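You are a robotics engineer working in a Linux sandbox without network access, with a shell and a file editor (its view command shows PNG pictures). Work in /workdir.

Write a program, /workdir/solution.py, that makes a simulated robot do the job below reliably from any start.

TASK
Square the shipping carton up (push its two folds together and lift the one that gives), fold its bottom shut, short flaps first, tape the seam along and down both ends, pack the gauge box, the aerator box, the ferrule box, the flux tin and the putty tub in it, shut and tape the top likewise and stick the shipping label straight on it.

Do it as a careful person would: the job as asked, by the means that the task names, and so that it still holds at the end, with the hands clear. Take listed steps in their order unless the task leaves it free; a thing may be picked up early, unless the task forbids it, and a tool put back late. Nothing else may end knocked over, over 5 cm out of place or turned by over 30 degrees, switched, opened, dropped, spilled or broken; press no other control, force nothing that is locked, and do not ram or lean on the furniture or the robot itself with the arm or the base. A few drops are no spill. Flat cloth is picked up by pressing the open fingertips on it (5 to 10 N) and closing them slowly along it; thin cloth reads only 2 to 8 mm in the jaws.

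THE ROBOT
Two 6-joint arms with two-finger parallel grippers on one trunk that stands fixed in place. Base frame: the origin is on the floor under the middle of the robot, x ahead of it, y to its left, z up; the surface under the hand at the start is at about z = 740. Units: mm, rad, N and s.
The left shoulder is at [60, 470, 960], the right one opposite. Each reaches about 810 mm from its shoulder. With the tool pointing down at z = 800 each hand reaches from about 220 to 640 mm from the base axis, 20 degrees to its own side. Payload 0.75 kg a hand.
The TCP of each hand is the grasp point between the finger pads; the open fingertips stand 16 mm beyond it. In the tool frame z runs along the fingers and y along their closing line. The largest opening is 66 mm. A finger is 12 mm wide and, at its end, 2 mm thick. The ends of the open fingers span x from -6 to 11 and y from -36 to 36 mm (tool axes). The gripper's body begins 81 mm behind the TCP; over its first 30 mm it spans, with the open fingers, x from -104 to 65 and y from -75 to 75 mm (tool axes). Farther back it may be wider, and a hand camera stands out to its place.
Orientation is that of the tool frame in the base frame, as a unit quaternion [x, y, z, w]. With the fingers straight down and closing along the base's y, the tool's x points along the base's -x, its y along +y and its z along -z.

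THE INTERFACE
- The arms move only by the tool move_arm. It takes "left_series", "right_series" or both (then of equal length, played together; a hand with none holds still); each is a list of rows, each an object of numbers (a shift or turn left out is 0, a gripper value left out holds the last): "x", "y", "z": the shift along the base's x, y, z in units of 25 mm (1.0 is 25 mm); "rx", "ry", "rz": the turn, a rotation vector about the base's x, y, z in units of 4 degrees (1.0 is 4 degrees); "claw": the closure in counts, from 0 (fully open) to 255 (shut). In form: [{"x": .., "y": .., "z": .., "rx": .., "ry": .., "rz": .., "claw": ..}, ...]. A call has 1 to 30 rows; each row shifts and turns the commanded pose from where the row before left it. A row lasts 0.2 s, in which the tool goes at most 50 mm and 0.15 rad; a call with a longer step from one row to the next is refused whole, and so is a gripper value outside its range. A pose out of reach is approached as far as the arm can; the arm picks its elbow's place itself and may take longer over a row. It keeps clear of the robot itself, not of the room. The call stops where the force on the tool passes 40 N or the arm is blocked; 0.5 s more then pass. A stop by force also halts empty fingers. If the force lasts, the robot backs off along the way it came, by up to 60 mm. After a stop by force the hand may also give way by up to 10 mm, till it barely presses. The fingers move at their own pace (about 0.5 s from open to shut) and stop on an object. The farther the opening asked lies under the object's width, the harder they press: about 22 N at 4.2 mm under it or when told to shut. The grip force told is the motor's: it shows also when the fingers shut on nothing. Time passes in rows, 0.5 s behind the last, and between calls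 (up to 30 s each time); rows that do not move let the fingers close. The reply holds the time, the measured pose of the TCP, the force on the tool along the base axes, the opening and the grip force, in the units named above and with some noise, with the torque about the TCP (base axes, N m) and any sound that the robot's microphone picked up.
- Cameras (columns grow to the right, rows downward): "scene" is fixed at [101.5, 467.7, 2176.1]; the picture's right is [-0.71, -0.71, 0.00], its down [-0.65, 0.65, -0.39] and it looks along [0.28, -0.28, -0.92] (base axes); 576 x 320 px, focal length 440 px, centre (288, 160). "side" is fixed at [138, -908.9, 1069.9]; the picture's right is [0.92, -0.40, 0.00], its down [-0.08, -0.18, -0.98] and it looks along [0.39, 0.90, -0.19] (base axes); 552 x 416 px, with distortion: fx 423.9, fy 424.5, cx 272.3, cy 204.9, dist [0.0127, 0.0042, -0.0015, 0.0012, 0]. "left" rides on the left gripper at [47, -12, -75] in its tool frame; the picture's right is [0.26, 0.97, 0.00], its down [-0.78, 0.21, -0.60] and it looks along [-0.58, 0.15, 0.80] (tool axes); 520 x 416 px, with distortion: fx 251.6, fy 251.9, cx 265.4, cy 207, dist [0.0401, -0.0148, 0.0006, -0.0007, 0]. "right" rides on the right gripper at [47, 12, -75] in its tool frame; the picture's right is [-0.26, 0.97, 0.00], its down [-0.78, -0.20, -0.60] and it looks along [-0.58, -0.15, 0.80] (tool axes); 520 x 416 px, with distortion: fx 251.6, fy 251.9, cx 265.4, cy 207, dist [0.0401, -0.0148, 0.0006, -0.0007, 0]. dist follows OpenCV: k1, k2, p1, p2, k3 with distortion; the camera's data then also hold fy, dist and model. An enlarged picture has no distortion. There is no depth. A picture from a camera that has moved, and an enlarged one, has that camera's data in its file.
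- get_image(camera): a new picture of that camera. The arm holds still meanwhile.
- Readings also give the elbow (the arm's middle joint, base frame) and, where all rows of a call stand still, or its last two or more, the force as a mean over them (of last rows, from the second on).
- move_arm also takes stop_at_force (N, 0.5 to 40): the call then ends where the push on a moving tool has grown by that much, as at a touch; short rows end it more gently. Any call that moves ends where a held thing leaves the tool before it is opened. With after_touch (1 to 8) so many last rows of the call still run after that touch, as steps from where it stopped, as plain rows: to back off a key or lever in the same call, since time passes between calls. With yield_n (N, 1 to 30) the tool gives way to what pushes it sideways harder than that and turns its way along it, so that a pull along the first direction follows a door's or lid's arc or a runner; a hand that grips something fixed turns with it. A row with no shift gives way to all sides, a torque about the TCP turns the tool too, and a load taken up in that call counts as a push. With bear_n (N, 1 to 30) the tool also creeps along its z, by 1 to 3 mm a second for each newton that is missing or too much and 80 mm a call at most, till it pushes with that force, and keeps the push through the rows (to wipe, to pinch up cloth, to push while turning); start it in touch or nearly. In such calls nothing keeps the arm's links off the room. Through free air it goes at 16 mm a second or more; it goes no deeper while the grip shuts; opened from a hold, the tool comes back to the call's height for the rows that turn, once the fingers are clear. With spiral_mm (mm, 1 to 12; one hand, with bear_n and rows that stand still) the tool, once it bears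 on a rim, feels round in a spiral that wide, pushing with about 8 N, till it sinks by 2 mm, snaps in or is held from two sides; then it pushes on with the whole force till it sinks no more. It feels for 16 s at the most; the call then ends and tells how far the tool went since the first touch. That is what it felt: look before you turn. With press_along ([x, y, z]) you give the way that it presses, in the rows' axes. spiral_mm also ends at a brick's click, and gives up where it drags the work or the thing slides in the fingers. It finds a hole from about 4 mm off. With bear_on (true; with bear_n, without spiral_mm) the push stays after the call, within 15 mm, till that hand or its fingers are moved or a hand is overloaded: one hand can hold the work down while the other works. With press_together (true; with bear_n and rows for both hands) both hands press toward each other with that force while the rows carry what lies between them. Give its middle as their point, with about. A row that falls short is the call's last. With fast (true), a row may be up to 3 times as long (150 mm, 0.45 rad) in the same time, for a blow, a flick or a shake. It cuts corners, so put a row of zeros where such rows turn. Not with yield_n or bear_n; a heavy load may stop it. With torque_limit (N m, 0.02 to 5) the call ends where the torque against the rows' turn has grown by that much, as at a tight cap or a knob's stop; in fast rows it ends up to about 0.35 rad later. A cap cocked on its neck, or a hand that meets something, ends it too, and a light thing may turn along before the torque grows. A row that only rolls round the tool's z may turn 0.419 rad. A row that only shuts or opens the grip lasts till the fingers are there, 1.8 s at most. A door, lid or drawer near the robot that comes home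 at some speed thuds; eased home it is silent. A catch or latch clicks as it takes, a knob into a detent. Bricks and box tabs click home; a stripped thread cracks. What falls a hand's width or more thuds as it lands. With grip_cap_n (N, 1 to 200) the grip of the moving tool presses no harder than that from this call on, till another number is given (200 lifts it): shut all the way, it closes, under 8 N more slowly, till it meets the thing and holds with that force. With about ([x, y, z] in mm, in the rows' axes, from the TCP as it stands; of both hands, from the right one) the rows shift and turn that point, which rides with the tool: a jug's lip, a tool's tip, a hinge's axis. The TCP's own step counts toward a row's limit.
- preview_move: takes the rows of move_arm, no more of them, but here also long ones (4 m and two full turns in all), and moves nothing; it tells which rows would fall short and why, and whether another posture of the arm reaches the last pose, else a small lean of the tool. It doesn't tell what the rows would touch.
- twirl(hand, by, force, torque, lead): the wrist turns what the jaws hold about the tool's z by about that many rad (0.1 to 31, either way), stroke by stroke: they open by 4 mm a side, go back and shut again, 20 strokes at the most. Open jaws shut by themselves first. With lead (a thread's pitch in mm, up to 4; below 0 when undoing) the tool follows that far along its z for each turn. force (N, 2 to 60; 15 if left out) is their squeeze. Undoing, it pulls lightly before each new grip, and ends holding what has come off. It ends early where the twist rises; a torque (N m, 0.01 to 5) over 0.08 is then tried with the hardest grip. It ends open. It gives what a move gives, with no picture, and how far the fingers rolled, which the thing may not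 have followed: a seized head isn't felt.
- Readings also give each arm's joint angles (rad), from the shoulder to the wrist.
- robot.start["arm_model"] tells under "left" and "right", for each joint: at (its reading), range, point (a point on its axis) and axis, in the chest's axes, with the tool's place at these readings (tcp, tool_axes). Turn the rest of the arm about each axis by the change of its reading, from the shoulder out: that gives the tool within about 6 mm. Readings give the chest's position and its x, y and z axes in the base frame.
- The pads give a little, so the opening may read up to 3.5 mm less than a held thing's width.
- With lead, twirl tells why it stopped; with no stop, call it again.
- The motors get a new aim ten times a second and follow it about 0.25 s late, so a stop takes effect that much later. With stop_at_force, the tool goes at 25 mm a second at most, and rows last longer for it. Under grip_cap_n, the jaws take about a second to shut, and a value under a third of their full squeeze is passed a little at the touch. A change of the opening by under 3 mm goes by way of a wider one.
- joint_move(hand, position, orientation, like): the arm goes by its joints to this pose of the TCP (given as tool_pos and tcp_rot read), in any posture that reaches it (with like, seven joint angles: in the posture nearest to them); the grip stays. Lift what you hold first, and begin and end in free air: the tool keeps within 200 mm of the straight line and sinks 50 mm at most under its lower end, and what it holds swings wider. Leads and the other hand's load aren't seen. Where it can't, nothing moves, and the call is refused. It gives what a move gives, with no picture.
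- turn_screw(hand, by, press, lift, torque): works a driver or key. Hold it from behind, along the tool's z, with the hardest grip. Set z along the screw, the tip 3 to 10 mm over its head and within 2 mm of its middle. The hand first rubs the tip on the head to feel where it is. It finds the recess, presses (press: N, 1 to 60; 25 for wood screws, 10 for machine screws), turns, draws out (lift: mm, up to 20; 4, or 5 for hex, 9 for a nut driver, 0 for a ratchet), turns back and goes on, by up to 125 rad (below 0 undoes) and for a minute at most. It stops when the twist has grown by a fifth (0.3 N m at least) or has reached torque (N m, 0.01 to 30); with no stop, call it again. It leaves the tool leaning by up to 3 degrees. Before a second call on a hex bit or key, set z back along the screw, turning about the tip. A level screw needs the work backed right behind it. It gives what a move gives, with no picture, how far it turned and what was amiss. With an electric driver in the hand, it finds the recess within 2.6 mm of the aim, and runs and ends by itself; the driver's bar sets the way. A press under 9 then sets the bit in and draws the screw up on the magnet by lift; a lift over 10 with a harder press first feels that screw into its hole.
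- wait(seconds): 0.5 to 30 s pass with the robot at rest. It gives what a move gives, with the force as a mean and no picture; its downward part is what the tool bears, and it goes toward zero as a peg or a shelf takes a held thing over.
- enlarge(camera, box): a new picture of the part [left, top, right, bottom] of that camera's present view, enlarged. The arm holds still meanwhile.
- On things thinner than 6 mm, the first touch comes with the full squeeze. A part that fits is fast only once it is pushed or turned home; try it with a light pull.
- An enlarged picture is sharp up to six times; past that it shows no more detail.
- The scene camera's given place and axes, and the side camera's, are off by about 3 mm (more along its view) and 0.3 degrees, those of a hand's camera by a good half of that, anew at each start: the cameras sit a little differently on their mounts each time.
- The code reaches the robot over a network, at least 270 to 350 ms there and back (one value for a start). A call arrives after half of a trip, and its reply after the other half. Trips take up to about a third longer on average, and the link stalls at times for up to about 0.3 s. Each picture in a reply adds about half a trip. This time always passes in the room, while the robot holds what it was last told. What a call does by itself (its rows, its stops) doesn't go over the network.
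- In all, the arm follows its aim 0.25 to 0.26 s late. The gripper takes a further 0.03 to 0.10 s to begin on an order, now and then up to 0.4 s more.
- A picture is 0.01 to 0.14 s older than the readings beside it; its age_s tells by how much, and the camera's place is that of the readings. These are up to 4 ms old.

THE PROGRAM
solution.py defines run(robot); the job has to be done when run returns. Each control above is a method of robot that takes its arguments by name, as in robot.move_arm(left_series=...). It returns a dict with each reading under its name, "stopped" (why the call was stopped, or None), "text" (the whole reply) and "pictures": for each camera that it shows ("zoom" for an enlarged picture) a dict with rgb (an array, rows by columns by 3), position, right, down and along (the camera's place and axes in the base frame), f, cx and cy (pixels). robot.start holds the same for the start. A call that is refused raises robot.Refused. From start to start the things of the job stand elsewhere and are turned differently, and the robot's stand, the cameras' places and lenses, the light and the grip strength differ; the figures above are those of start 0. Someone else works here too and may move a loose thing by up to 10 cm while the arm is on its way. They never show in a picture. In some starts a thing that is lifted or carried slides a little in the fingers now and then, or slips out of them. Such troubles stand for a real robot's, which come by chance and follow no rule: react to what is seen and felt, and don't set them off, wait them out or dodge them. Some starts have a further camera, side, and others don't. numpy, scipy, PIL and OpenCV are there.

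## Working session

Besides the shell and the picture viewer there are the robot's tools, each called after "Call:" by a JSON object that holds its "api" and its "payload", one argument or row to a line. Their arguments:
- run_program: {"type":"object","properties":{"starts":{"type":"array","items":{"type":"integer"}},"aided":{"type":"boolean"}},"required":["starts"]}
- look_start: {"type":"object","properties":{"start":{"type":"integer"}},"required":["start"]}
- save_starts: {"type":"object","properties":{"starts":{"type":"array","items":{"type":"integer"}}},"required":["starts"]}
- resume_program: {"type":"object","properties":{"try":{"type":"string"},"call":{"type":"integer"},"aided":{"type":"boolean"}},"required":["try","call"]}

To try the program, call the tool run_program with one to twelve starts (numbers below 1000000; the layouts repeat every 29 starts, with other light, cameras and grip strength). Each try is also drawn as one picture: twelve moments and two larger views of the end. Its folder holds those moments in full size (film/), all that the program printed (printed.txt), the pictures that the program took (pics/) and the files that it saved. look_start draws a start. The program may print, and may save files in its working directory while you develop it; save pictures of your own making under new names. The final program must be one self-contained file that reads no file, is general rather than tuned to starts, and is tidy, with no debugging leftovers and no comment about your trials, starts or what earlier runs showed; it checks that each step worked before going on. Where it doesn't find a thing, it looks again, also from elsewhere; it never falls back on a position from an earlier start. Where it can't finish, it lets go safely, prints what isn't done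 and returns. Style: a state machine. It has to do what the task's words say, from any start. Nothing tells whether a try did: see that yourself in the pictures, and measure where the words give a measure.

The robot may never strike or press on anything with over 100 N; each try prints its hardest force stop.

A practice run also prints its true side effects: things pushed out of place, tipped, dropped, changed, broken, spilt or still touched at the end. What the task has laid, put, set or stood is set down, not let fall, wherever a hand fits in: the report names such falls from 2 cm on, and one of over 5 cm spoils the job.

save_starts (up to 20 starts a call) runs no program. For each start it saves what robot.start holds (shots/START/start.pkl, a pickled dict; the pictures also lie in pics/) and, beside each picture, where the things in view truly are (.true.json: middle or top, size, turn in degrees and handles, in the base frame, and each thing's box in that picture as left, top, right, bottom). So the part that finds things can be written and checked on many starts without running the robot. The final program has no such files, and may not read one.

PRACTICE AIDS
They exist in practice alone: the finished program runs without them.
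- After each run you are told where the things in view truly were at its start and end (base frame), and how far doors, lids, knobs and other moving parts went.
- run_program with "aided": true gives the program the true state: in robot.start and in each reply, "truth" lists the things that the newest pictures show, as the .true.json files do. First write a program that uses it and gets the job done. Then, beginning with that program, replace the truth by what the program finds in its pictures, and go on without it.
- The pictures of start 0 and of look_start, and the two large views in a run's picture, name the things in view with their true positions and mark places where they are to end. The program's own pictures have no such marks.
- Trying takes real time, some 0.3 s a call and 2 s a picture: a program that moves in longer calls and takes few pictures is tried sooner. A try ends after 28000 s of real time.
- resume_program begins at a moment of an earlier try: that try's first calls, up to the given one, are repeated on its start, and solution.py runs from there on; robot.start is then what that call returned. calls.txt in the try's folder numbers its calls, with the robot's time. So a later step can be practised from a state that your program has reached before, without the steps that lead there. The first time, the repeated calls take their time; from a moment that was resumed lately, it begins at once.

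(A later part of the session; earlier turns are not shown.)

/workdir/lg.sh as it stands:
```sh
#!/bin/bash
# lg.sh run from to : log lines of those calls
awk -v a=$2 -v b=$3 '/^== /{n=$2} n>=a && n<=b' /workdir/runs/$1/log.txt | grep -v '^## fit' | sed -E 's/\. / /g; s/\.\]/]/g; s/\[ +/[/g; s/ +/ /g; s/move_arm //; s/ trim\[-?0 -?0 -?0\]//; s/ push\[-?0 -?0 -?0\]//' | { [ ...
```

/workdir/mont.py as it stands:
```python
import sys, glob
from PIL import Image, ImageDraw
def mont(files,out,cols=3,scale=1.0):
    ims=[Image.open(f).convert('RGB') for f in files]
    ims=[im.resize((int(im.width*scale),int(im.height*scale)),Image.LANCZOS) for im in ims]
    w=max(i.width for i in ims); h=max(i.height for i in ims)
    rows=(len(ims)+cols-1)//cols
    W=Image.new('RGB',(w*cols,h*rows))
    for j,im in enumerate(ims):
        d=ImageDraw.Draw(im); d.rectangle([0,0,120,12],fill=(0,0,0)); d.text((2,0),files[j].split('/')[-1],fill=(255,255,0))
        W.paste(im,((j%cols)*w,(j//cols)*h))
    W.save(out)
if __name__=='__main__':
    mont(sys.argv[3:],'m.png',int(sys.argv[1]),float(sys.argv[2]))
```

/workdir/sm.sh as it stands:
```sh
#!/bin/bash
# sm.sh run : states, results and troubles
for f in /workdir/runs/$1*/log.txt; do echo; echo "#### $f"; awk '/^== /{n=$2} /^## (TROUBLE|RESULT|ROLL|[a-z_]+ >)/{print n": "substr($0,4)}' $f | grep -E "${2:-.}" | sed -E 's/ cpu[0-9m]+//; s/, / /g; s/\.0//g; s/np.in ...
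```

```bash
cd /workdir && ./sm.sh 068_start142 'ROLL|inspect' 420; ./lg.sh 068_start142 340 348 | cut -c1-200; ./lg.sh 068_start115 676 700 | cut -c1-220; cat pic.py
```

```text
#### /workdir/runs/068_start142/log.txt
308: ROLL -119 2 -43 r; -116 -1 -32 ; -116 4 -4 ; -112 2 7 ; -112 -2 12 ; -102 -3 14 SNAPr; -68 2 13 r; -47 -2 13 r; -23 -1 12 rr
319: ROLL 24 -4 10 rr; 63 -4 5 rr; 111 0 3 rr; 130 1 2 r; 136 3 0 ; 120 -2 -6 r; 120 0 -20 r; 119 0 -32 
321: ROLL 156 5 -41 ; 183 -1 1 
333: stow_gun > inspect 06:46 [385 -53 -22 87 80 84 51 55] bb=90 bt=-2 fb=90 ft=1 lb=96 lw=88 rb=97 [[341 -134 876] -23 90]
347: RESULT inspect ((1) [(40) (8)]) 
347: inspect > take_gun 06:47 [385 -52 -22 87 90 83 90 89] bb=90 fb=90 ft=1 lb=96 lw=88 rb=97 [[341 -134 876] -23 90]
383: ROLL -118 1 -44 ; -116 1 -31 ; -116 4 -10 ; -113 2 7 ; -109 -1 15 ; -90 0 15 r; -66 -1 14 rr; -47 -1 14 r; -24 -1 14 r
393: ROLL 24 -3 13 rr; 66 -1 7 rr; 107 -1 5 rr; 129 -1 3 r; 144 -2 -7 ; 124 1 -6 r; 120 0 -19 ; 120 0 -31 r
395: ROLL 157 4 -41 ; 185 0 1 
407: stow_gun > inspect 06:51 [385 -52 -22 87 90 81 90 88] bb=90 bt=-2 fb=90 ft=1 lb=96 lw=88 rb=97 [[341 -133 876] -23 90]
421: RESULT inspect ((1) [(40) (8)]) 
421: inspect > take_gun 06:52 [385 -50 -22 87 90 83 90 82] bb=90 bt=1 fb=90 lb=96 lw=88 rb=97 [[341 -133 876] -23 90]
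456: ROLL -120 5 -43 ; -119 2 -29 ; -118 -2 -10 ; -113 3 6 ; -106 0 13 r; -92 -1 13 r; -68 -3 13 r; -45 0 12 r; -23 -2 12 r
467: ROLL 23 -2 11 rr; 63 -2 7 rr; 107 1 6 rr; 134 -1 3 r; 139 -2 -7 ; 117 1 -5 r; 117 1 -20 ; 117 0 -33 r
469: ROLL 153 5 -38 ; 181 -1 0 
482: stow_gun > inspect 06:55 [384 -50 -22 87 90 83 90 79] bb=90 bt=-2 fb=90 lb=96 lw=88 rb=97 [[341 -133 876] -23 90]
496: RESULT inspect ((1) [(40) (8)]) 
496: inspect > turn 06:56 [385 -50 -22 87 90 84 90 88] bb=90 bt=1 fb=90 ft=1 lb=96 lw=88 rb=97 [[341 -133 876] -23 90]
730: ROLL -121 1 -45 ; -119 1 -30 ; -118 0 -11 ; -117 3 8 ; -108 0 12 r; -94 -2 12 r; -67 -3 11 r; -49 1 11 r; -22 0 11 r
742: ROLL 19 -3 11 rr; 66 2 9 rr; 105 -2 7 rr; 139 -7 -4 ; 137 2 -5 ; 120 1 -7 r; 119 1 -18 ; 118 1 -33 r
744: ROLL 153 4 -41 ; 183 1 2 
757: stow_gun > inspect 07:11 [398 -94 -28 92 76 85 48 50] bb=90 bt=90 fb=90 ft=90 lb=90 lt=95 lw=88 rb=90 rt=90 [[353 -178 792] 152 90]
771: RESULT inspect ((1) [(40) (0)]) 
771: inspect > take_gun 07:12 [399 -95 -28 92 90 87 90 87] bb=90 bt=90 fb=90 ft=90 lb=90 lt=95 lw=88 rb=90 rt=90 [[353 -178 792] 152 90]
805: ROLL -119 4 -42 ; -119 1 -31 ; -119 1 -10 ; -113 4 8 ; -107 1 12 ; -92 -2 11 r; -68 -3 11 r; -46 -1 11 r; -24 -1 11 rr
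817: ROLL 19 1 10 rr; 66 -2 9 rr; 107 -1 7 rr; 138 -8 -7 ; 137 2 -6 ; 118 3 -6 r; 118 1 -18 ; 118 0 -31 r
819: ROLL 154 3 -41 ; 184 2 -1 
831: stow_gun > inspect 07:16 [399 -95 -28 92 90 87 90 85] bb=90 bt=90 fb=90 ft=90 lb=90 lt=95 lw=88 rb=90 rt=90 [[355 -180 792] 152 90]
845: RESULT inspect ((1) [(40) (0)]) 
845: inspect > take_gun 07:17 [401 -98 -28 92 90 88 90 88] bb=90 bt=90 fb=90 ft=90 lb=90 lt=95 lw=88 rb=90 rt=90 [[355 -180 792] 152 90]
881: ROLL -118 2 -42 ; -116 1 -29 ; -116 -1 -11 ; -114 4 9 ; -107 1 15 ; -92 -2 14 r; -69 -3 14 r; -45 0 13 r; -23 -1 13 r
893: ROLL 21 -2 12 rr; 69 -1 8 rr; 102 -1 6 r; 136 -3 2 r; 138 0 -7 ; 121 2 -6 r; 117 -1 -19 r; 117 -1 -32 SNAPr
895: ROLL 154 6 -41 ; 185 3 1 
907: stow_gun > inspect 07:21 [401 -98 -28 92 90 85 90 86] bb=90 bt=90 fb=90 ft=90 lb=90 lt=95 lw=88 rb=90 rt=90 [[356 -182 792] 152 90]
921: RESULT inspect ((1) [(40) (0)]) 
921: inspect > take_label 07:22 [402 -100 -28 92 90 91 90 88] bb=90 bt=90 fb=90 ft=90 lb=90 lt=95 lw=88 rb=90 rt=90 [[356 -182 792] 152 90]

340 3 l t824.9 | l p[192 39 980] miss[0 1 -1] r1 F[-1 3 0] w66.0
341 wait t826.3
342 enlarge left
343 16 l t830.8 | l p[224 403 986] miss[-1 1 -2] r1 F[3 -2 2] w66.0
344 22 r t836.2 | r p[564 -161 990] miss[1 -3 -2] r1 F[-14 -4 -2] w66.2
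345 wait t837.6
346 enlarge right
347 22 r t843.4 | r p[229 -397 981] miss[2 -1 0] r0 F[5 2 3] w66.2 |## RESULT inspect (np.float64(1.0), [np.int64(40), np.int64(8)])  |## inspect > take_gun cpu0m171 06:47 [385, -52, -22, 87, 90, 83, 
348 wait t844.7 |## MARK take_gun@348

676 13 r t1652.1 | r p[548 -319 915] miss[1 -0 2] r0 trim[-0 1 -1] F[7 3 -3] w0.1
677 enlarge scene |## spot label False [679.3 -277.4 17.9] true [566.0, -317.0, 890.0] -72.0  |## take_label > lay_label cpu1m176 07:05 [400, -93, -28, 93, 90, 92, 80, 90] bb=90 bt=90 fb=90 ft=90 lb=90 lt=95 lw=88 rb=90 
678 wait t1654.0 |## MARK lay_label@678
679 enlarge scene |## spot carton True [399.7 -93.2 -27.9 93.1 90 93 78.8 90 ] true [356.0, -179.0, 792.0] 152.0 bb=90 bt=90 fb=90 ft=90 lb=90 lt=95 lw=88 rb=90 rt=90 
680 4 r t1657.5 | r p[586 -311 1036] miss[-1 2 0] r0 F[0 -1 -4] w0.1
681 joint_move t1659.4 | r p[515 -343 916] miss[70 34 120] r39 F[2 1 -4] w0.1
682 30 r t1666.3 | r p[451 -191 944] miss[1 -0 0] r0 F[-5 -6 -1] w0.1
683 19 r t1670.9 | r p[383 -123 962] miss[-0 -0 -0] r0 F[-3 -9 -1] w0.1
684 enlarge scene |## TROUBLE lay_label the carton is no longer where it was bb=90 bt=90 fb=90 ft=90 lb=90 lt=95 lw=88 rb=90 rt=90 [[356.0, -179.0, 792.0], 152.0, 90]
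685 get_image side
686 enlarge side |## bb=90 bt=90 fb=90 ft=90 lb=90 lt=95 lw=88 rb=90 rt=90 [[356.0, -179.0, 792.0], 152.0, 90]
687 wait t1674.0 |## MARK lay_label@687
688 enlarge scene |## spot carton True [403 -84.8 -33 96.4 90 91.7 86.1 90 ] true [356.0, -179.0, 792.0] 152.0 bb=90 bt=90 fb=90 ft=90 lb=90 lt=95 lw=88 rb=90 rt=90 
689 2 lr t1676.9 | l p[216 406 982] miss[2 -2 1] r1 F[3 -4 2] w66.0 | r p[383 -114 962] miss[0 1 -0] r0 F[-3 -10 -1] w0.1
690 enlarge scene
691 2 r t1678.8 | r p[386 -121 937] miss[-1 0 -0] r0 F[0 1 3] w0.1
692 4 r t1680.5 | r p[386 -120 918] miss[-1 -0 -0] r1 F[1 3 3] w0.1
693 4 r t1682.1 | r p[374 -115 907] miss[1 1 1] r0 trim[-1 -0 -0] F[-1 -6 2] w0.1
694 4 r t1683.8 | r p[367 -107 896] miss[-1 -2 -1] r0 trim[-0 1 0] F[-2 -9 2] w0.1
695 4 r t1685.4 | r p[360 -103 884] miss[-0 -2 -2] r0 trim[-1 -0 -0] F[-1 -5 2] w0.1
696 4 r t1687.1 | r p[356 -100 868] miss[-1 -2 -1] r1 trim[-1 -1 -1] F[1 2 2] w0.1
697 3 r t1688.5 | r p[353 -101 854] miss[0 1 -0] r0 trim[-1 -2 -1] F[0 -2 3] w0.1
698 3 r t1690.0 | r p[352 -99 857] miss[1 -1 2] r0 F[-1 -5 -2] w12.0
699 25 r t1695.8 | r p[311 -73 912] miss[-0 0 2] r0 F[-0 -1 -5] w12.0 |## lay_label > rub_label cpu1m176 07:06 [403, -85, -33, 96, 90, 92, 86, 90] bb=90 bt=90 fb=90 ft=90 lb=90 lt=94 lw=88 rb=90 rt=90 [[354.0, -179.0, 79
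700 wait t1697.2 |## MARK rub_label@700
"""pic.py cols scale run:from-to[:camera] ... : the enlarged pictures of those calls of my log"""
import sys,re,glob,os
def pics(run):
    calls=[(int(m[1]),m[2]) for m in re.finditer(r'^== (\d+) enlarge (\w+)',open(f'/workdir/runs/{run}/log.txt').read(),re.M)]
    files=sorted(glob.glob(f'/workdir/runs/{run}/pics/*zoom.png'),key=lambda f:int(os.path.basename(f).split('_')[0]))
    return [(n,c,f) for (n,c),f in zip(calls,files[len(files)-len(calls):])]
if __name__=='__main__':
    out=[]
    for a in sys.argv[3:]:
        run,span,*cam=a.split(':'); lo,hi=(list(map(int,span.split('-')))*2)[:2]
        for n,c,f in pics(run):
            if lo<=n<=hi and (not cam or c[0] in cam[0]):
                g=f'/tmp/{run[-7:].replace("start","s")}_{n}{c[0]}.png'; os.system(f'cp {f} {g}'); out.append(g)
    print(*[os.path.basename(f) for f in out]); os.system(f'cd /workdir; python3 mont.py {sys.argv[1]} {sys.argv[2]} '+' '.join(out))
```

```bash
cd /workdir; ls; wc -l fin/*.py; cat mk2.sh; cat exp/full.py
```

```text
__pycache__
bendlog.py
cal.pkl
cv.py
data
dry.py
dry2.py
dry60.py
dryA.txt
dryB.txt
dryr.py
e1.py
e_1.py
e_2.py
e_3.py
e_4.py
e_5.py
e_6.py
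ed.py
exp
fin
fin_059
fin_060
fin_061
fin_062
fin_063
fin_068
last.sh
ld.py
lg.sh
m.png
m0.png
m1.png
m2.png
mk.sh
mk2.sh
mon.sh
mont.py
pic.py
pics
resume.txt
runs
shots
sm.sh
solution.py
src
start0
t1.py
t10.py
t11.py
t12.py
t13.py
t14.py
t15.py
t16.py
t17.py
t18.py
t19.py
t2.py
t20.py
t21.py
t22.py
t23.py
t24.py
t25.py
t26.py
t27.py
t28.py
t29.py
t3.py
t30.py
t31.py
t32.py
t33.py
t34.py
t35.py
t36.py
t37.py
t38.py
t39.py
t4.py
t40.py
t5.py
t50.py
t6.py
t60.py
t61.py
t62.py
t63.py
t64.py
t65.py
t7.py
t8.py
t9.py
t_look.py
tl.py
trimstat.py
vl.py
vl60.py
   132 fin/a_base.py
   109 fin/b_kin.py
   339 fin/c_rig.py
   111 fin/d_things.py
    97 fin/dev.py
   193 fin/e_sight.py
   269 fin/f_eye.py
   260 fin/g_items.py
   318 fin/h_square.py
   151 fin/i_fold.py
    73 fin/j_turn.py
   147 fin/k_tape.py
    88 fin/l_label.py
   228 fin/y_job.py
  2515 total
#!/bin/bash
cd /workdir; cat fin/[a-y]_*.py fin/dev.py "$@" > solution.py; python3 -m py_compile solution.py
register()
watch('survey','calibrate','clear','slide','square','stand','place','fold','take_gun','tape','stow_gun','inspect','turn','splay','pack','carry','take_label','lay_label','rub_label')
def run(robot):
    job, state = resume(robot)
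    job.run(state)
```

```bash
cd /workdir; cat fin/h_square.py
```

```text
# ---------------------------------------------------------------- squaring the carton up

STANDING_PLACE = Frame(vec(380, -30, TABLE), -90)
FOLDING_PLACE = Frame(vec(405, -95, TABLE), -28)


def pinch(h, centre, axes, skew, bend, along, slant, roll, back=0, gap=None):
    """The fingers on a short bottom flap, which they bend outward; axes: along the carton, to its top, across it."""
    a, t, w = axes.T
    b, out = a * cos(skew) + w * sin(skew), (w * cos(skew) - a * sin(skew)) * SIGN[h]
    hinge = centre - SIGN[h] * LONG / 2 * a + BOARD / 2 * out + along * b - SHORT_WALL / 2 * t
    R = aim((t * cos(bend[1]) - out * sin(bend[1])) * cos(slant) - b * sin(slant), x=-b * roll)
    return Pose(hinge + 62 * (out * sin(bend[0]) - t * cos(bend[0])) - back * R[:, 2], R, ZERO, gap)


class Squaring:
    """Opens the flat carton between the hands, bends its corners till it stays square and stands it bottom up."""

    AJAR, OVERBEND = 20, 135   # the angle that it rests at once opened, and the one that it is then bent to

    def __init__(self, rig, eye):
        self.rig, self.eye, self.carton = rig, eye, eye.things['carton']
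        self.slant = 61   # of fingers on the table whose corners are level with the crease of the flat carton's fold

    def flat(self):
        return self.carton.x[3] < 10

    def stop(self, at, dip, j=0, out=0, up=0, push=ZERO):
        """The shut left hand against the fold that stays down."""
        return touch(at.at(-LONG / 2 - 2 - out, j, 2 + up), aim(at.u * cos(dip) - Z * sin(dip), x=at.v), (2.5, 0, 16), push, 0)

    def fork(self, at, dip, j=0, out=0, up=0, push=ZERO, opened=0):
        """The upper corners of the open right fingertips at the fold that gives; at a flat one, the tips stand on the table."""
        corner = at.at(LONG / 2 + SHORT * cos(opened) + out, j, up + max(12 * cos(dip), BOARD + SHORT * sin(opened)))
        return touch(corner, aim(-at.u * cos(dip) - Z * sin(dip), x=at.u), (-6, 0, 16), push, OPEN)

    def lifting(self, at, opened, force=1.0, **more):
        """The fork on the fold's arc: slanted at first, then steep, so that it pushes toward the other fold."""
        diagonal = unit(at.u * (LONG + SHORT * cos(opened)) + Z * SHORT * sin(opened))
        return self.fork(at, np.interp(opened, (25, 50), (self.slant, 72)), opened=opened,
                         push=-force * np.interp(opened, (14, 50), (13, 6)) * diagonal, **more)

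    def cradle(self, at, opened, roll, force=1.0, back=0):
        """The right fingertips on both sides of the raised fold. Near square they press down, so that the table holds the carton."""
        dip = np.interp(opened, (90, 140), (45, 62))
        gap = np.interp(opened, (30, 45, 60, 75, 86, 100, 135), (20, 25, 33, 42, 50, 57, 60))
        way, across = at.u * cos(dip) + Z * sin(dip), Z * cos(dip) - at.u * sin(dip)
        upper = at.at(LONG / 2 + SHORT * cos(opened) - 25, 0, 2 * BOARD + SHORT * sin(opened))
        along, down = (np.interp(opened, (25, 60, 84, 100, 135), k) for k in ((11, 8, 6, 3, 0), (2, 4, 20, 16, 10)))
        return touch(upper - gap / 2 * across + back * way, aim(-way, x=roll * at.v), (2.5, 0, 16),
                     -force * (along * at.u + down * Z), OPEN if back else gap)

    def clamps(self, h, at, goal):
        """Ways for a hand to get at its fold and to go with it."""
        hand = self.stop if h == LEFT else functools.partial(self.fork, opened=0 if self.flat() else self.carton.x[3] - 3)
        for dip, j in itertools.product((75, 62, 50, 86), (0, -45, 45, -90)):
            yield [hand(at, dip, j, 6, 90), hand(at, dip, j, 9, 12), hand(at, dip, j, 9),
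                   *(hand(k, dip, j, push=4.5 * SIGN[h] * k.u - 0.5 * Z) for k in (at, Frame(at.toward(goal, 0.3).origin, at.yaw), goal)),
                   hand(goal, dip, j, 10, 3), hand(goal, dip, j, 10, 90)]

    def lane(self):
        """The room that the left hand needs beside the flat carton."""
        return self.carton.frame().box((-LONG / 2 - 20, 0, 20), (70, 70, 60))

    def arc(self, first, last):
        return np.linspace(first, last, 2 + int(abs(last - first) / 11))

    def stops(self, at):
        return [self.stop(at, 50, out=out, up=up) for out, up in ((45, 200), (10, 90), (10, 15))]

    def lifts(self, at):
        return [self.fork(at, 74, out=10, up=up) for up in (90, 20, 0)] + [self.lifting(at, a) for a in self.arc(0, 76)]

    def cradles(self, at, opened, roll):
        ready = self.cradle(at, opened, roll, 0, 45)
        return [shifted(ready, 50 * Z), ready] + [self.cradle(at, a, roll) for a in self.arc(opened, self.OVERBEND)]

    def suits(self, at, spare=2):
        """Whether there is room at a place to open the carton, and the hands can do all that it takes."""
        mark = lambda h, plan: self.rig.rate(h, plan, ('carton', 'table'))[0]
        rim = at.origin + np.array([[i, j, 8] for i in range(-125, 301, 25) for j in (-137, -68, 0, 68, 137)]) @ rot(Z, at.yaw).T
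        return (min(distance(rim, box).min() for box in self.rig.obstacles(('carton', 'table', 'trunk'))) > spare
                and mark(LEFT, [*self.stops(at), self.stop(at, 50, out=10)]) > spare / 200 - 0.03
                and mark(RIGHT, self.lifts(at)) > spare / 200 - 0.03
                and max(mark(RIGHT, self.cradles(at, self.AJAR, roll)) for roll in (1, -1)) > spare / 200 - 0.03)

    def site(self):
        """The nearest to the best place for opening the carton and standing it up that has room for it."""
        now = self.carton.frame()
        cost = lambda at: abs(at.origin[0] - 480) + 0.3 * abs(at.origin[1] + 40) + 3 * abs(at.yaw + 90) - 25 * (at is now)
        sites = [Frame(vec(x, y, TABLE), yaw) for x in range(495, 400, -15) for y in range(-70, 111, 30)
                 for yaw in (-90, -97, -83, -104, -76)]
        for at in sorted([now] + sites, key=cost):
            if self.suits(at, 4 if at is now else 10) and self.tipping(at, 92)[0] > 0:
                return at
        if self.suits(now):
            return now
        raise Trouble('there is no room to open the carton')

    def land(self, poses):
        """Stands fingertips on the table, and takes the height that they meet it at for that of the poses."""
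        self.rig.move({h: pose._replace(push=-5 * Z) for h, pose in poses.items()}, step=7, still=1)
        for h in poses:
            self.rig.nudge(h, -np.clip(self.rig.arm[h].miss()[2], -8, 8) * Z)
        self.rig.move({h: pose._replace(push=1.5 * Z) for h, pose in poses.items()})

    def slide(self, goal):
        """Takes the flat carton to a place between the two hands."""
        rig, at = self.rig, self.carton.frame()
        plans = {}
        for h in SIDES:
            ways = list(self.clamps(h, at, goal))
            plans[h] = ways[rig.enter(h, *ways, but=('carton', 'table'), bias=0.004)]
        part = lambda i, k: {h: plan[i:k] for h, plan in plans.items()}
        self.eye.confirm()
        rig.move(part(1, 2), step=20)
        rig.settle(*SIDES)
        self.land({h: plan[2] for h, plan in plans.items() if h == LEFT or self.flat()})
        rig.move(part(3, 4), step=6, still=1)
        rig.move(part(4, 6), step=12, turn=3, still=1)
        self.carton.x[:3] = *goal.origin[:2], goal.yaw
        self.eye.enter_up('carton')
        rig.move(part(6, 8), step=15)

    def brace(self, at, ready):
        """Brings the right hand to a pose and stands the left just outside its fold; tells where that will stop the carton."""
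        rig = self.rig
        rig.enter(LEFT, [*self.stops(at)[1:], self.stops(at)[0]])
        self.eye.confirm()
        rig.move({LEFT: self.stops(at)[-1], RIGHT: ready}, step=20)
        rig.settle(*SIDES)
        for firm in (1, 0.7, 0.5):
            if rig.go(LEFT, *(self.stop(at, 50, out=9, push=firm * push) for push in (-8 * Z, 5 * at.u - 14 * Z)),
                      step=7, still=1, must=firm == 0.5):
                return Frame(at.at(-11, 0), at.yaw)

    def shove(self, home):
        """Pushes the flat carton up against the left hand; tells where it then lies."""
        for _ in range(3):
            self.rig.go(RIGHT, self.fork(home, 74, push=-5 * home.u - 0.5 * Z), step=5, still=2)
            beyond = self.rig.arm[RIGHT].miss() @ home.u
            home = Frame(home.at(-max(beyond, -8), 0), home.yaw)
            if beyond < 4:
                break
        return home

    def expect(self, at, opened):
        self.carton.become(lying_carton, (*at.origin[:2], at.yaw, opened), (20, 20, 5, 12), others=(85, 55, 25, 2))
        self.eye.enter_up('carton')

    def span(self):
        """How far apart the fingertips at the two folds are."""
        left, right = (self.rig.arm[h].pose() for h in SIDES)
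        return norm(right.p + right.R @ vec(-6, 0, 16) - left.p - left.R @ TIP)

    def catch(self, home):
        """Lifts the fold under pressure. Only a push right on the crease opens the carton: tells whether this one did."""
        rig, flat = self.rig, self.span()
        pressing = lambda force, up: self.fork(home, self.slant, up=up, push=-force * home.u)
        rig.go(RIGHT, self.fork(home, 74, out=6), self.fork(home, self.slant, out=5, push=-2 * Z), step=6, turn=5, still=1)
        rig.go(RIGHT, pressing(6, 0), step=4, still=1, must=False)
        rig.go(RIGHT, pressing(6, 8), pressing(7, 14), pressing(8, 25), step=2.5, must=False)
        rig.go(RIGHT, pressing(14, 25), step=5, still=2, must=False)
        if self.span() < flat - 9:   # the corners were too high, and have slipped over the fold
            back, change = [pressing(0, 38), self.fork(home, 74, out=12, up=28)], 4
        else:
            rig.go(RIGHT, self.lifting(home, 20), self.lifting(home, 35), step=8, still=2, must=False)
            if self.span() < flat - 9:
                return True
            back, change = [pressing(6, 60), pressing(4, 25), pressing(2, 4)], -6
        rig.go(RIGHT, *back, self.fork(home, 74, out=10, up=3), self.fork(home, 74, out=10), step=8)
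        self.slant = self.slant + change if 44 < self.slant + change < 68 else 59
        return False

    def open(self):
        """Pushes the folds together and lifts the one that gives."""
        rig, at = self.rig, self.carton.frame()
        plan = self.lifts(at)
        rig.enter(RIGHT, plan)
        home = self.brace(at, plan[1])
        self.land({RIGHT: plan[2]})
        for _ in range(4):
            home = self.shove(home)
            braced = rig.arm[LEFT].miss()
            if self.catch(home):
                break
        else:
            raise Trouble('the carton does not open')
        home = Frame(home.at((braced - rig.arm[LEFT].miss()) @ at.u, 0), at.yaw)
        rig.go(RIGHT, *(self.lifting(home, a) for a in self.arc(44, 76)), step=10, must=False)
        rig.wait(10)
        self.expect(home, self.AJAR)
        rig.move({RIGHT: [self.lifting(home, a, 0) for a in self.arc(65, 22)], LEFT: self.stop(at, 50, out=9, push=-4 * Z)}, step=12)
        rig.move({RIGHT: [self.lifting(home, 22, 0, out=30, up=up) for up in (10, 90)], LEFT: self.stops(at)[:0:-1]}, step=25)

    def bend(self):
        """Pushes the opened carton far past square, since its creases give a third of that back."""
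        rig, at, opened = self.rig, self.carton.frame(), self.AJAR if self.carton.x[3] < 28 else self.carton.x[3]
        roll = (1, -1)[rig.enter(RIGHT, *(self.cradles(at, opened, roll) for roll in (1, -1)), but=('carton',))]
        ready, home, braced = self.cradle(at, opened, roll, 0, 45), at, opened < 76
        cradle = lambda a, *more: self.cradle(home, a, roll, *more)

        def let_back(first, last):
            rig.nudge(RIGHT, max(0, -8 - rig.arm[RIGHT].miss()[2]) * Z)
            rig.go(RIGHT, *(cradle(a, 0) for a in self.arc(first, last)), cradle(last - 5, 0, 45),
                   shifted(cradle(last - 5, 0, 45), 40 * Z), step=15)

        if braced:
            home = self.brace(at, ready)
        else:
            self.eye.confirm()
            rig.go(RIGHT, ready, step=20)
            rig.settle(RIGHT)
        rig.go(RIGHT, self.cradle(at, opened, roll, 0, -2), step=8, still=1)
        rig.grip({RIGHT: cradle(opened).gap})
        self.expect(home, 87)
        rig.go(RIGHT, *map(cradle, self.arc(opened, max(opened, 86))), step=8, still=1)
        if rig.arm[RIGHT].miss() @ at.u < -22:
            let_back(70, 28)
            raise Trouble('the carton does not open')
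        away = [self.stop(at, 50, out=24, up=20), self.stop(at, 50, out=42, up=60), self.stops(at)[0]]
        rig.move({RIGHT: [cradle(95), cradle(100)], **({LEFT: away} if braced else {})}, step=14, must=False)
        if rig.arm[RIGHT].miss()[2] > 14:
            raise Trouble('the carton has slipped from under the fingers')
        rig.go(RIGHT, *map(cradle, self.arc(108, self.OVERBEND)), step=10, still=1)
        rig.wait(12)
        let_back(self.OVERBEND - 8, 85)

    def turned(self, h, start, k, hold, lift=15, **more):
        """A hand's pose when the carton is at k on its way from lying to standing."""
        at, opened = start
        skew = opened + (90 - opened) * k
        axes = rot(Z, wrap(STANDING_PLACE.yaw - at.yaw) * k) @ rot(at.u, -90 * k) @ rot(Z, at.yaw)
        height = lift + (FLAP + LONG_WALL / 2) * sin(90 * k) + (BOARD + SHORT / 2 * sin(skew)) * cos(90 * k)
        centre = at.at(SHORT / 2 * cos(opened), 0) * (1 - k) + STANDING_PLACE.origin * k + height * Z
        return pinch(h, centre, axes, skew, more.pop('bend', [15 + 5 * k * SIGN[h]] * 2), 25, *hold, **more)

    def tipping(self, at, opened):
        """The mark of the best way to stand the carton up, where it lies or after shifting it, and each hand's poses for that."""
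        def plan(h, via, hold):
            first = lambda back: self.turned(h, (at, opened), 0, hold, lift=0, bend=(0, 12), back=back, gap=56)
            return ([first(70), first(45), first(0), self.turned(h, (at, opened), 0, hold, lift=0, bend=(6, 12), gap=0),
                     self.turned(h, (at, opened), 0, hold)]
                    + [self.turned(h, (via, opened), k, hold) for k in (0, 0.15, 0.3, 0.5, 0.7, 0.85, 1)]
                    + [self.turned(h, (via, opened), 1, hold, lift=-2)])

        best = -9, None
        for via in (at, Frame(at.origin, -90), Frame(vec(455, -40, TABLE), -90)):
            found = {}
            for h in SIDES:
                plans = [plan(h, via, hold) for hold in itertools.product((5, 15, 10, 0, 20, 25, 30, 40), (1, -1))]
                found[h] = max(((self.rig.rate(h, poses, ('carton',))[0], poses) for poses in plans), key=lambda entry: entry[0])
            best = max(best, (min(found[h][0] for h in SIDES), {h: found[h][1] for h in SIDES}), key=lambda entry: entry[0])
            if best[0] > 0.08:
                break
        return best

    def stand(self):
        """Takes the lying carton by its short bottom flaps, tips it up and sets it down."""
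        rig, plans = self.rig, self.tipping(self.carton.frame(), self.carton.x[3])[1]
        part = lambda i, k: {h: plans[h][i:k] for h in SIDES}
        for h in SIDES:
            rig.enter(h, plans[h], but=('carton',))
        self.eye.confirm()
        rig.move(part(1, 2), step=20)
        rig.settle(*SIDES)
        rig.move(part(2, 3), step=10, still=1)
        rig.move(part(3, 4), step=3, still=3)
        if not all(rig.holds(h, BOARD) for h in SIDES):
            raise Trouble('the fingers missed a flap')
        for h in SIDES:
            rig.arm[h].weight = 0.7
        rig.see_through(part(4, -1), step=15, turn=5)
        self.carton.become(standing_carton(RIM_ON_FLAPS), (*STANDING_PLACE.origin[:2], STANDING_PLACE.yaw, 88, -5, -5, 0, 0),
                           (20, 20, 6, 8, 6, 6, 3, 3))
        self.release(part(-1, None))

    def release(self, poses):
        rig = self.rig
        for h in SIDES:
            rig.arm[h].weight = 0.0
        rig.move(poses, step=5, still=1)
        rig.grip(dict.fromkeys(SIDES, 45))
        self.eye.enter_up('carton')
        rig.move({h: shifted(rig.arm[h].goal, -55 * rig.arm[h].goal.R[:, 2])._replace(gap=None) for h in SIDES},
                 step=15, must=False)

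    def place(self):
        """Takes the standing carton by its short flaps to the place for folding, and squares it on the way."""
        rig, (at, skew), holds = self.rig, (self.carton.frame(), self.carton.x[3]), {}

        def pose(h, k, hold, lift=0, bend=1.0, skewed=None, **more):
            frame, lean_out = at.toward(FOLDING_PLACE, k), hold[0] * (0.7 + 0.3 * k)
            return pinch(h, frame.at(0, 0, FLAP + LONG_WALL / 2 + lift), np.column_stack([frame.u, -Z, frame.v]),
                         skew + (90 - skew) * k if skewed is None else skewed, (lean_out * bend, lean_out), 0, *hold[1:], **more)

        def plan(h, hold):
            return [pose(h, 0, hold, bend=0.3, back=back, gap=OPEN) for back in (75, 45, 0)] + [pose(h, k, hold, 12) for k in (0, 0.5, 1)]

        for h in SIDES:
            options = list(itertools.product((15, 5, 22), (-10, -20, 0), (1, -1)))
            holds[h] = options[rig.enter(h, *(plan(h, hold) for hold in options), but=('carton',), bias=0.002)]
        part = lambda i, k: {h: plan(h, holds[h])[i:k] for h in SIDES}
        self.eye.confirm()
        rig.move(part(1, 2), step=20)
        rig.settle(*SIDES)
        rig.move(part(2, 3), step=10)
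        rig.grip(dict.fromkeys(SIDES, 0))
        if not all(rig.holds(h, BOARD) for h in SIDES):
            raise Trouble('the fingers missed a flap')
        for h in SIDES:
            rig.arm[h].weight = 0.3
        rig.see_through(part(3, 6), step=12, turn=4)
        rig.settle(*SIDES, rounds=1)
        self.carton.x[:4] = *FOLDING_PLACE.origin[:2], FOLDING_PLACE.yaw, 88
        self.release({h: pose(h, 1, holds[h], -2) for h in SIDES})
```

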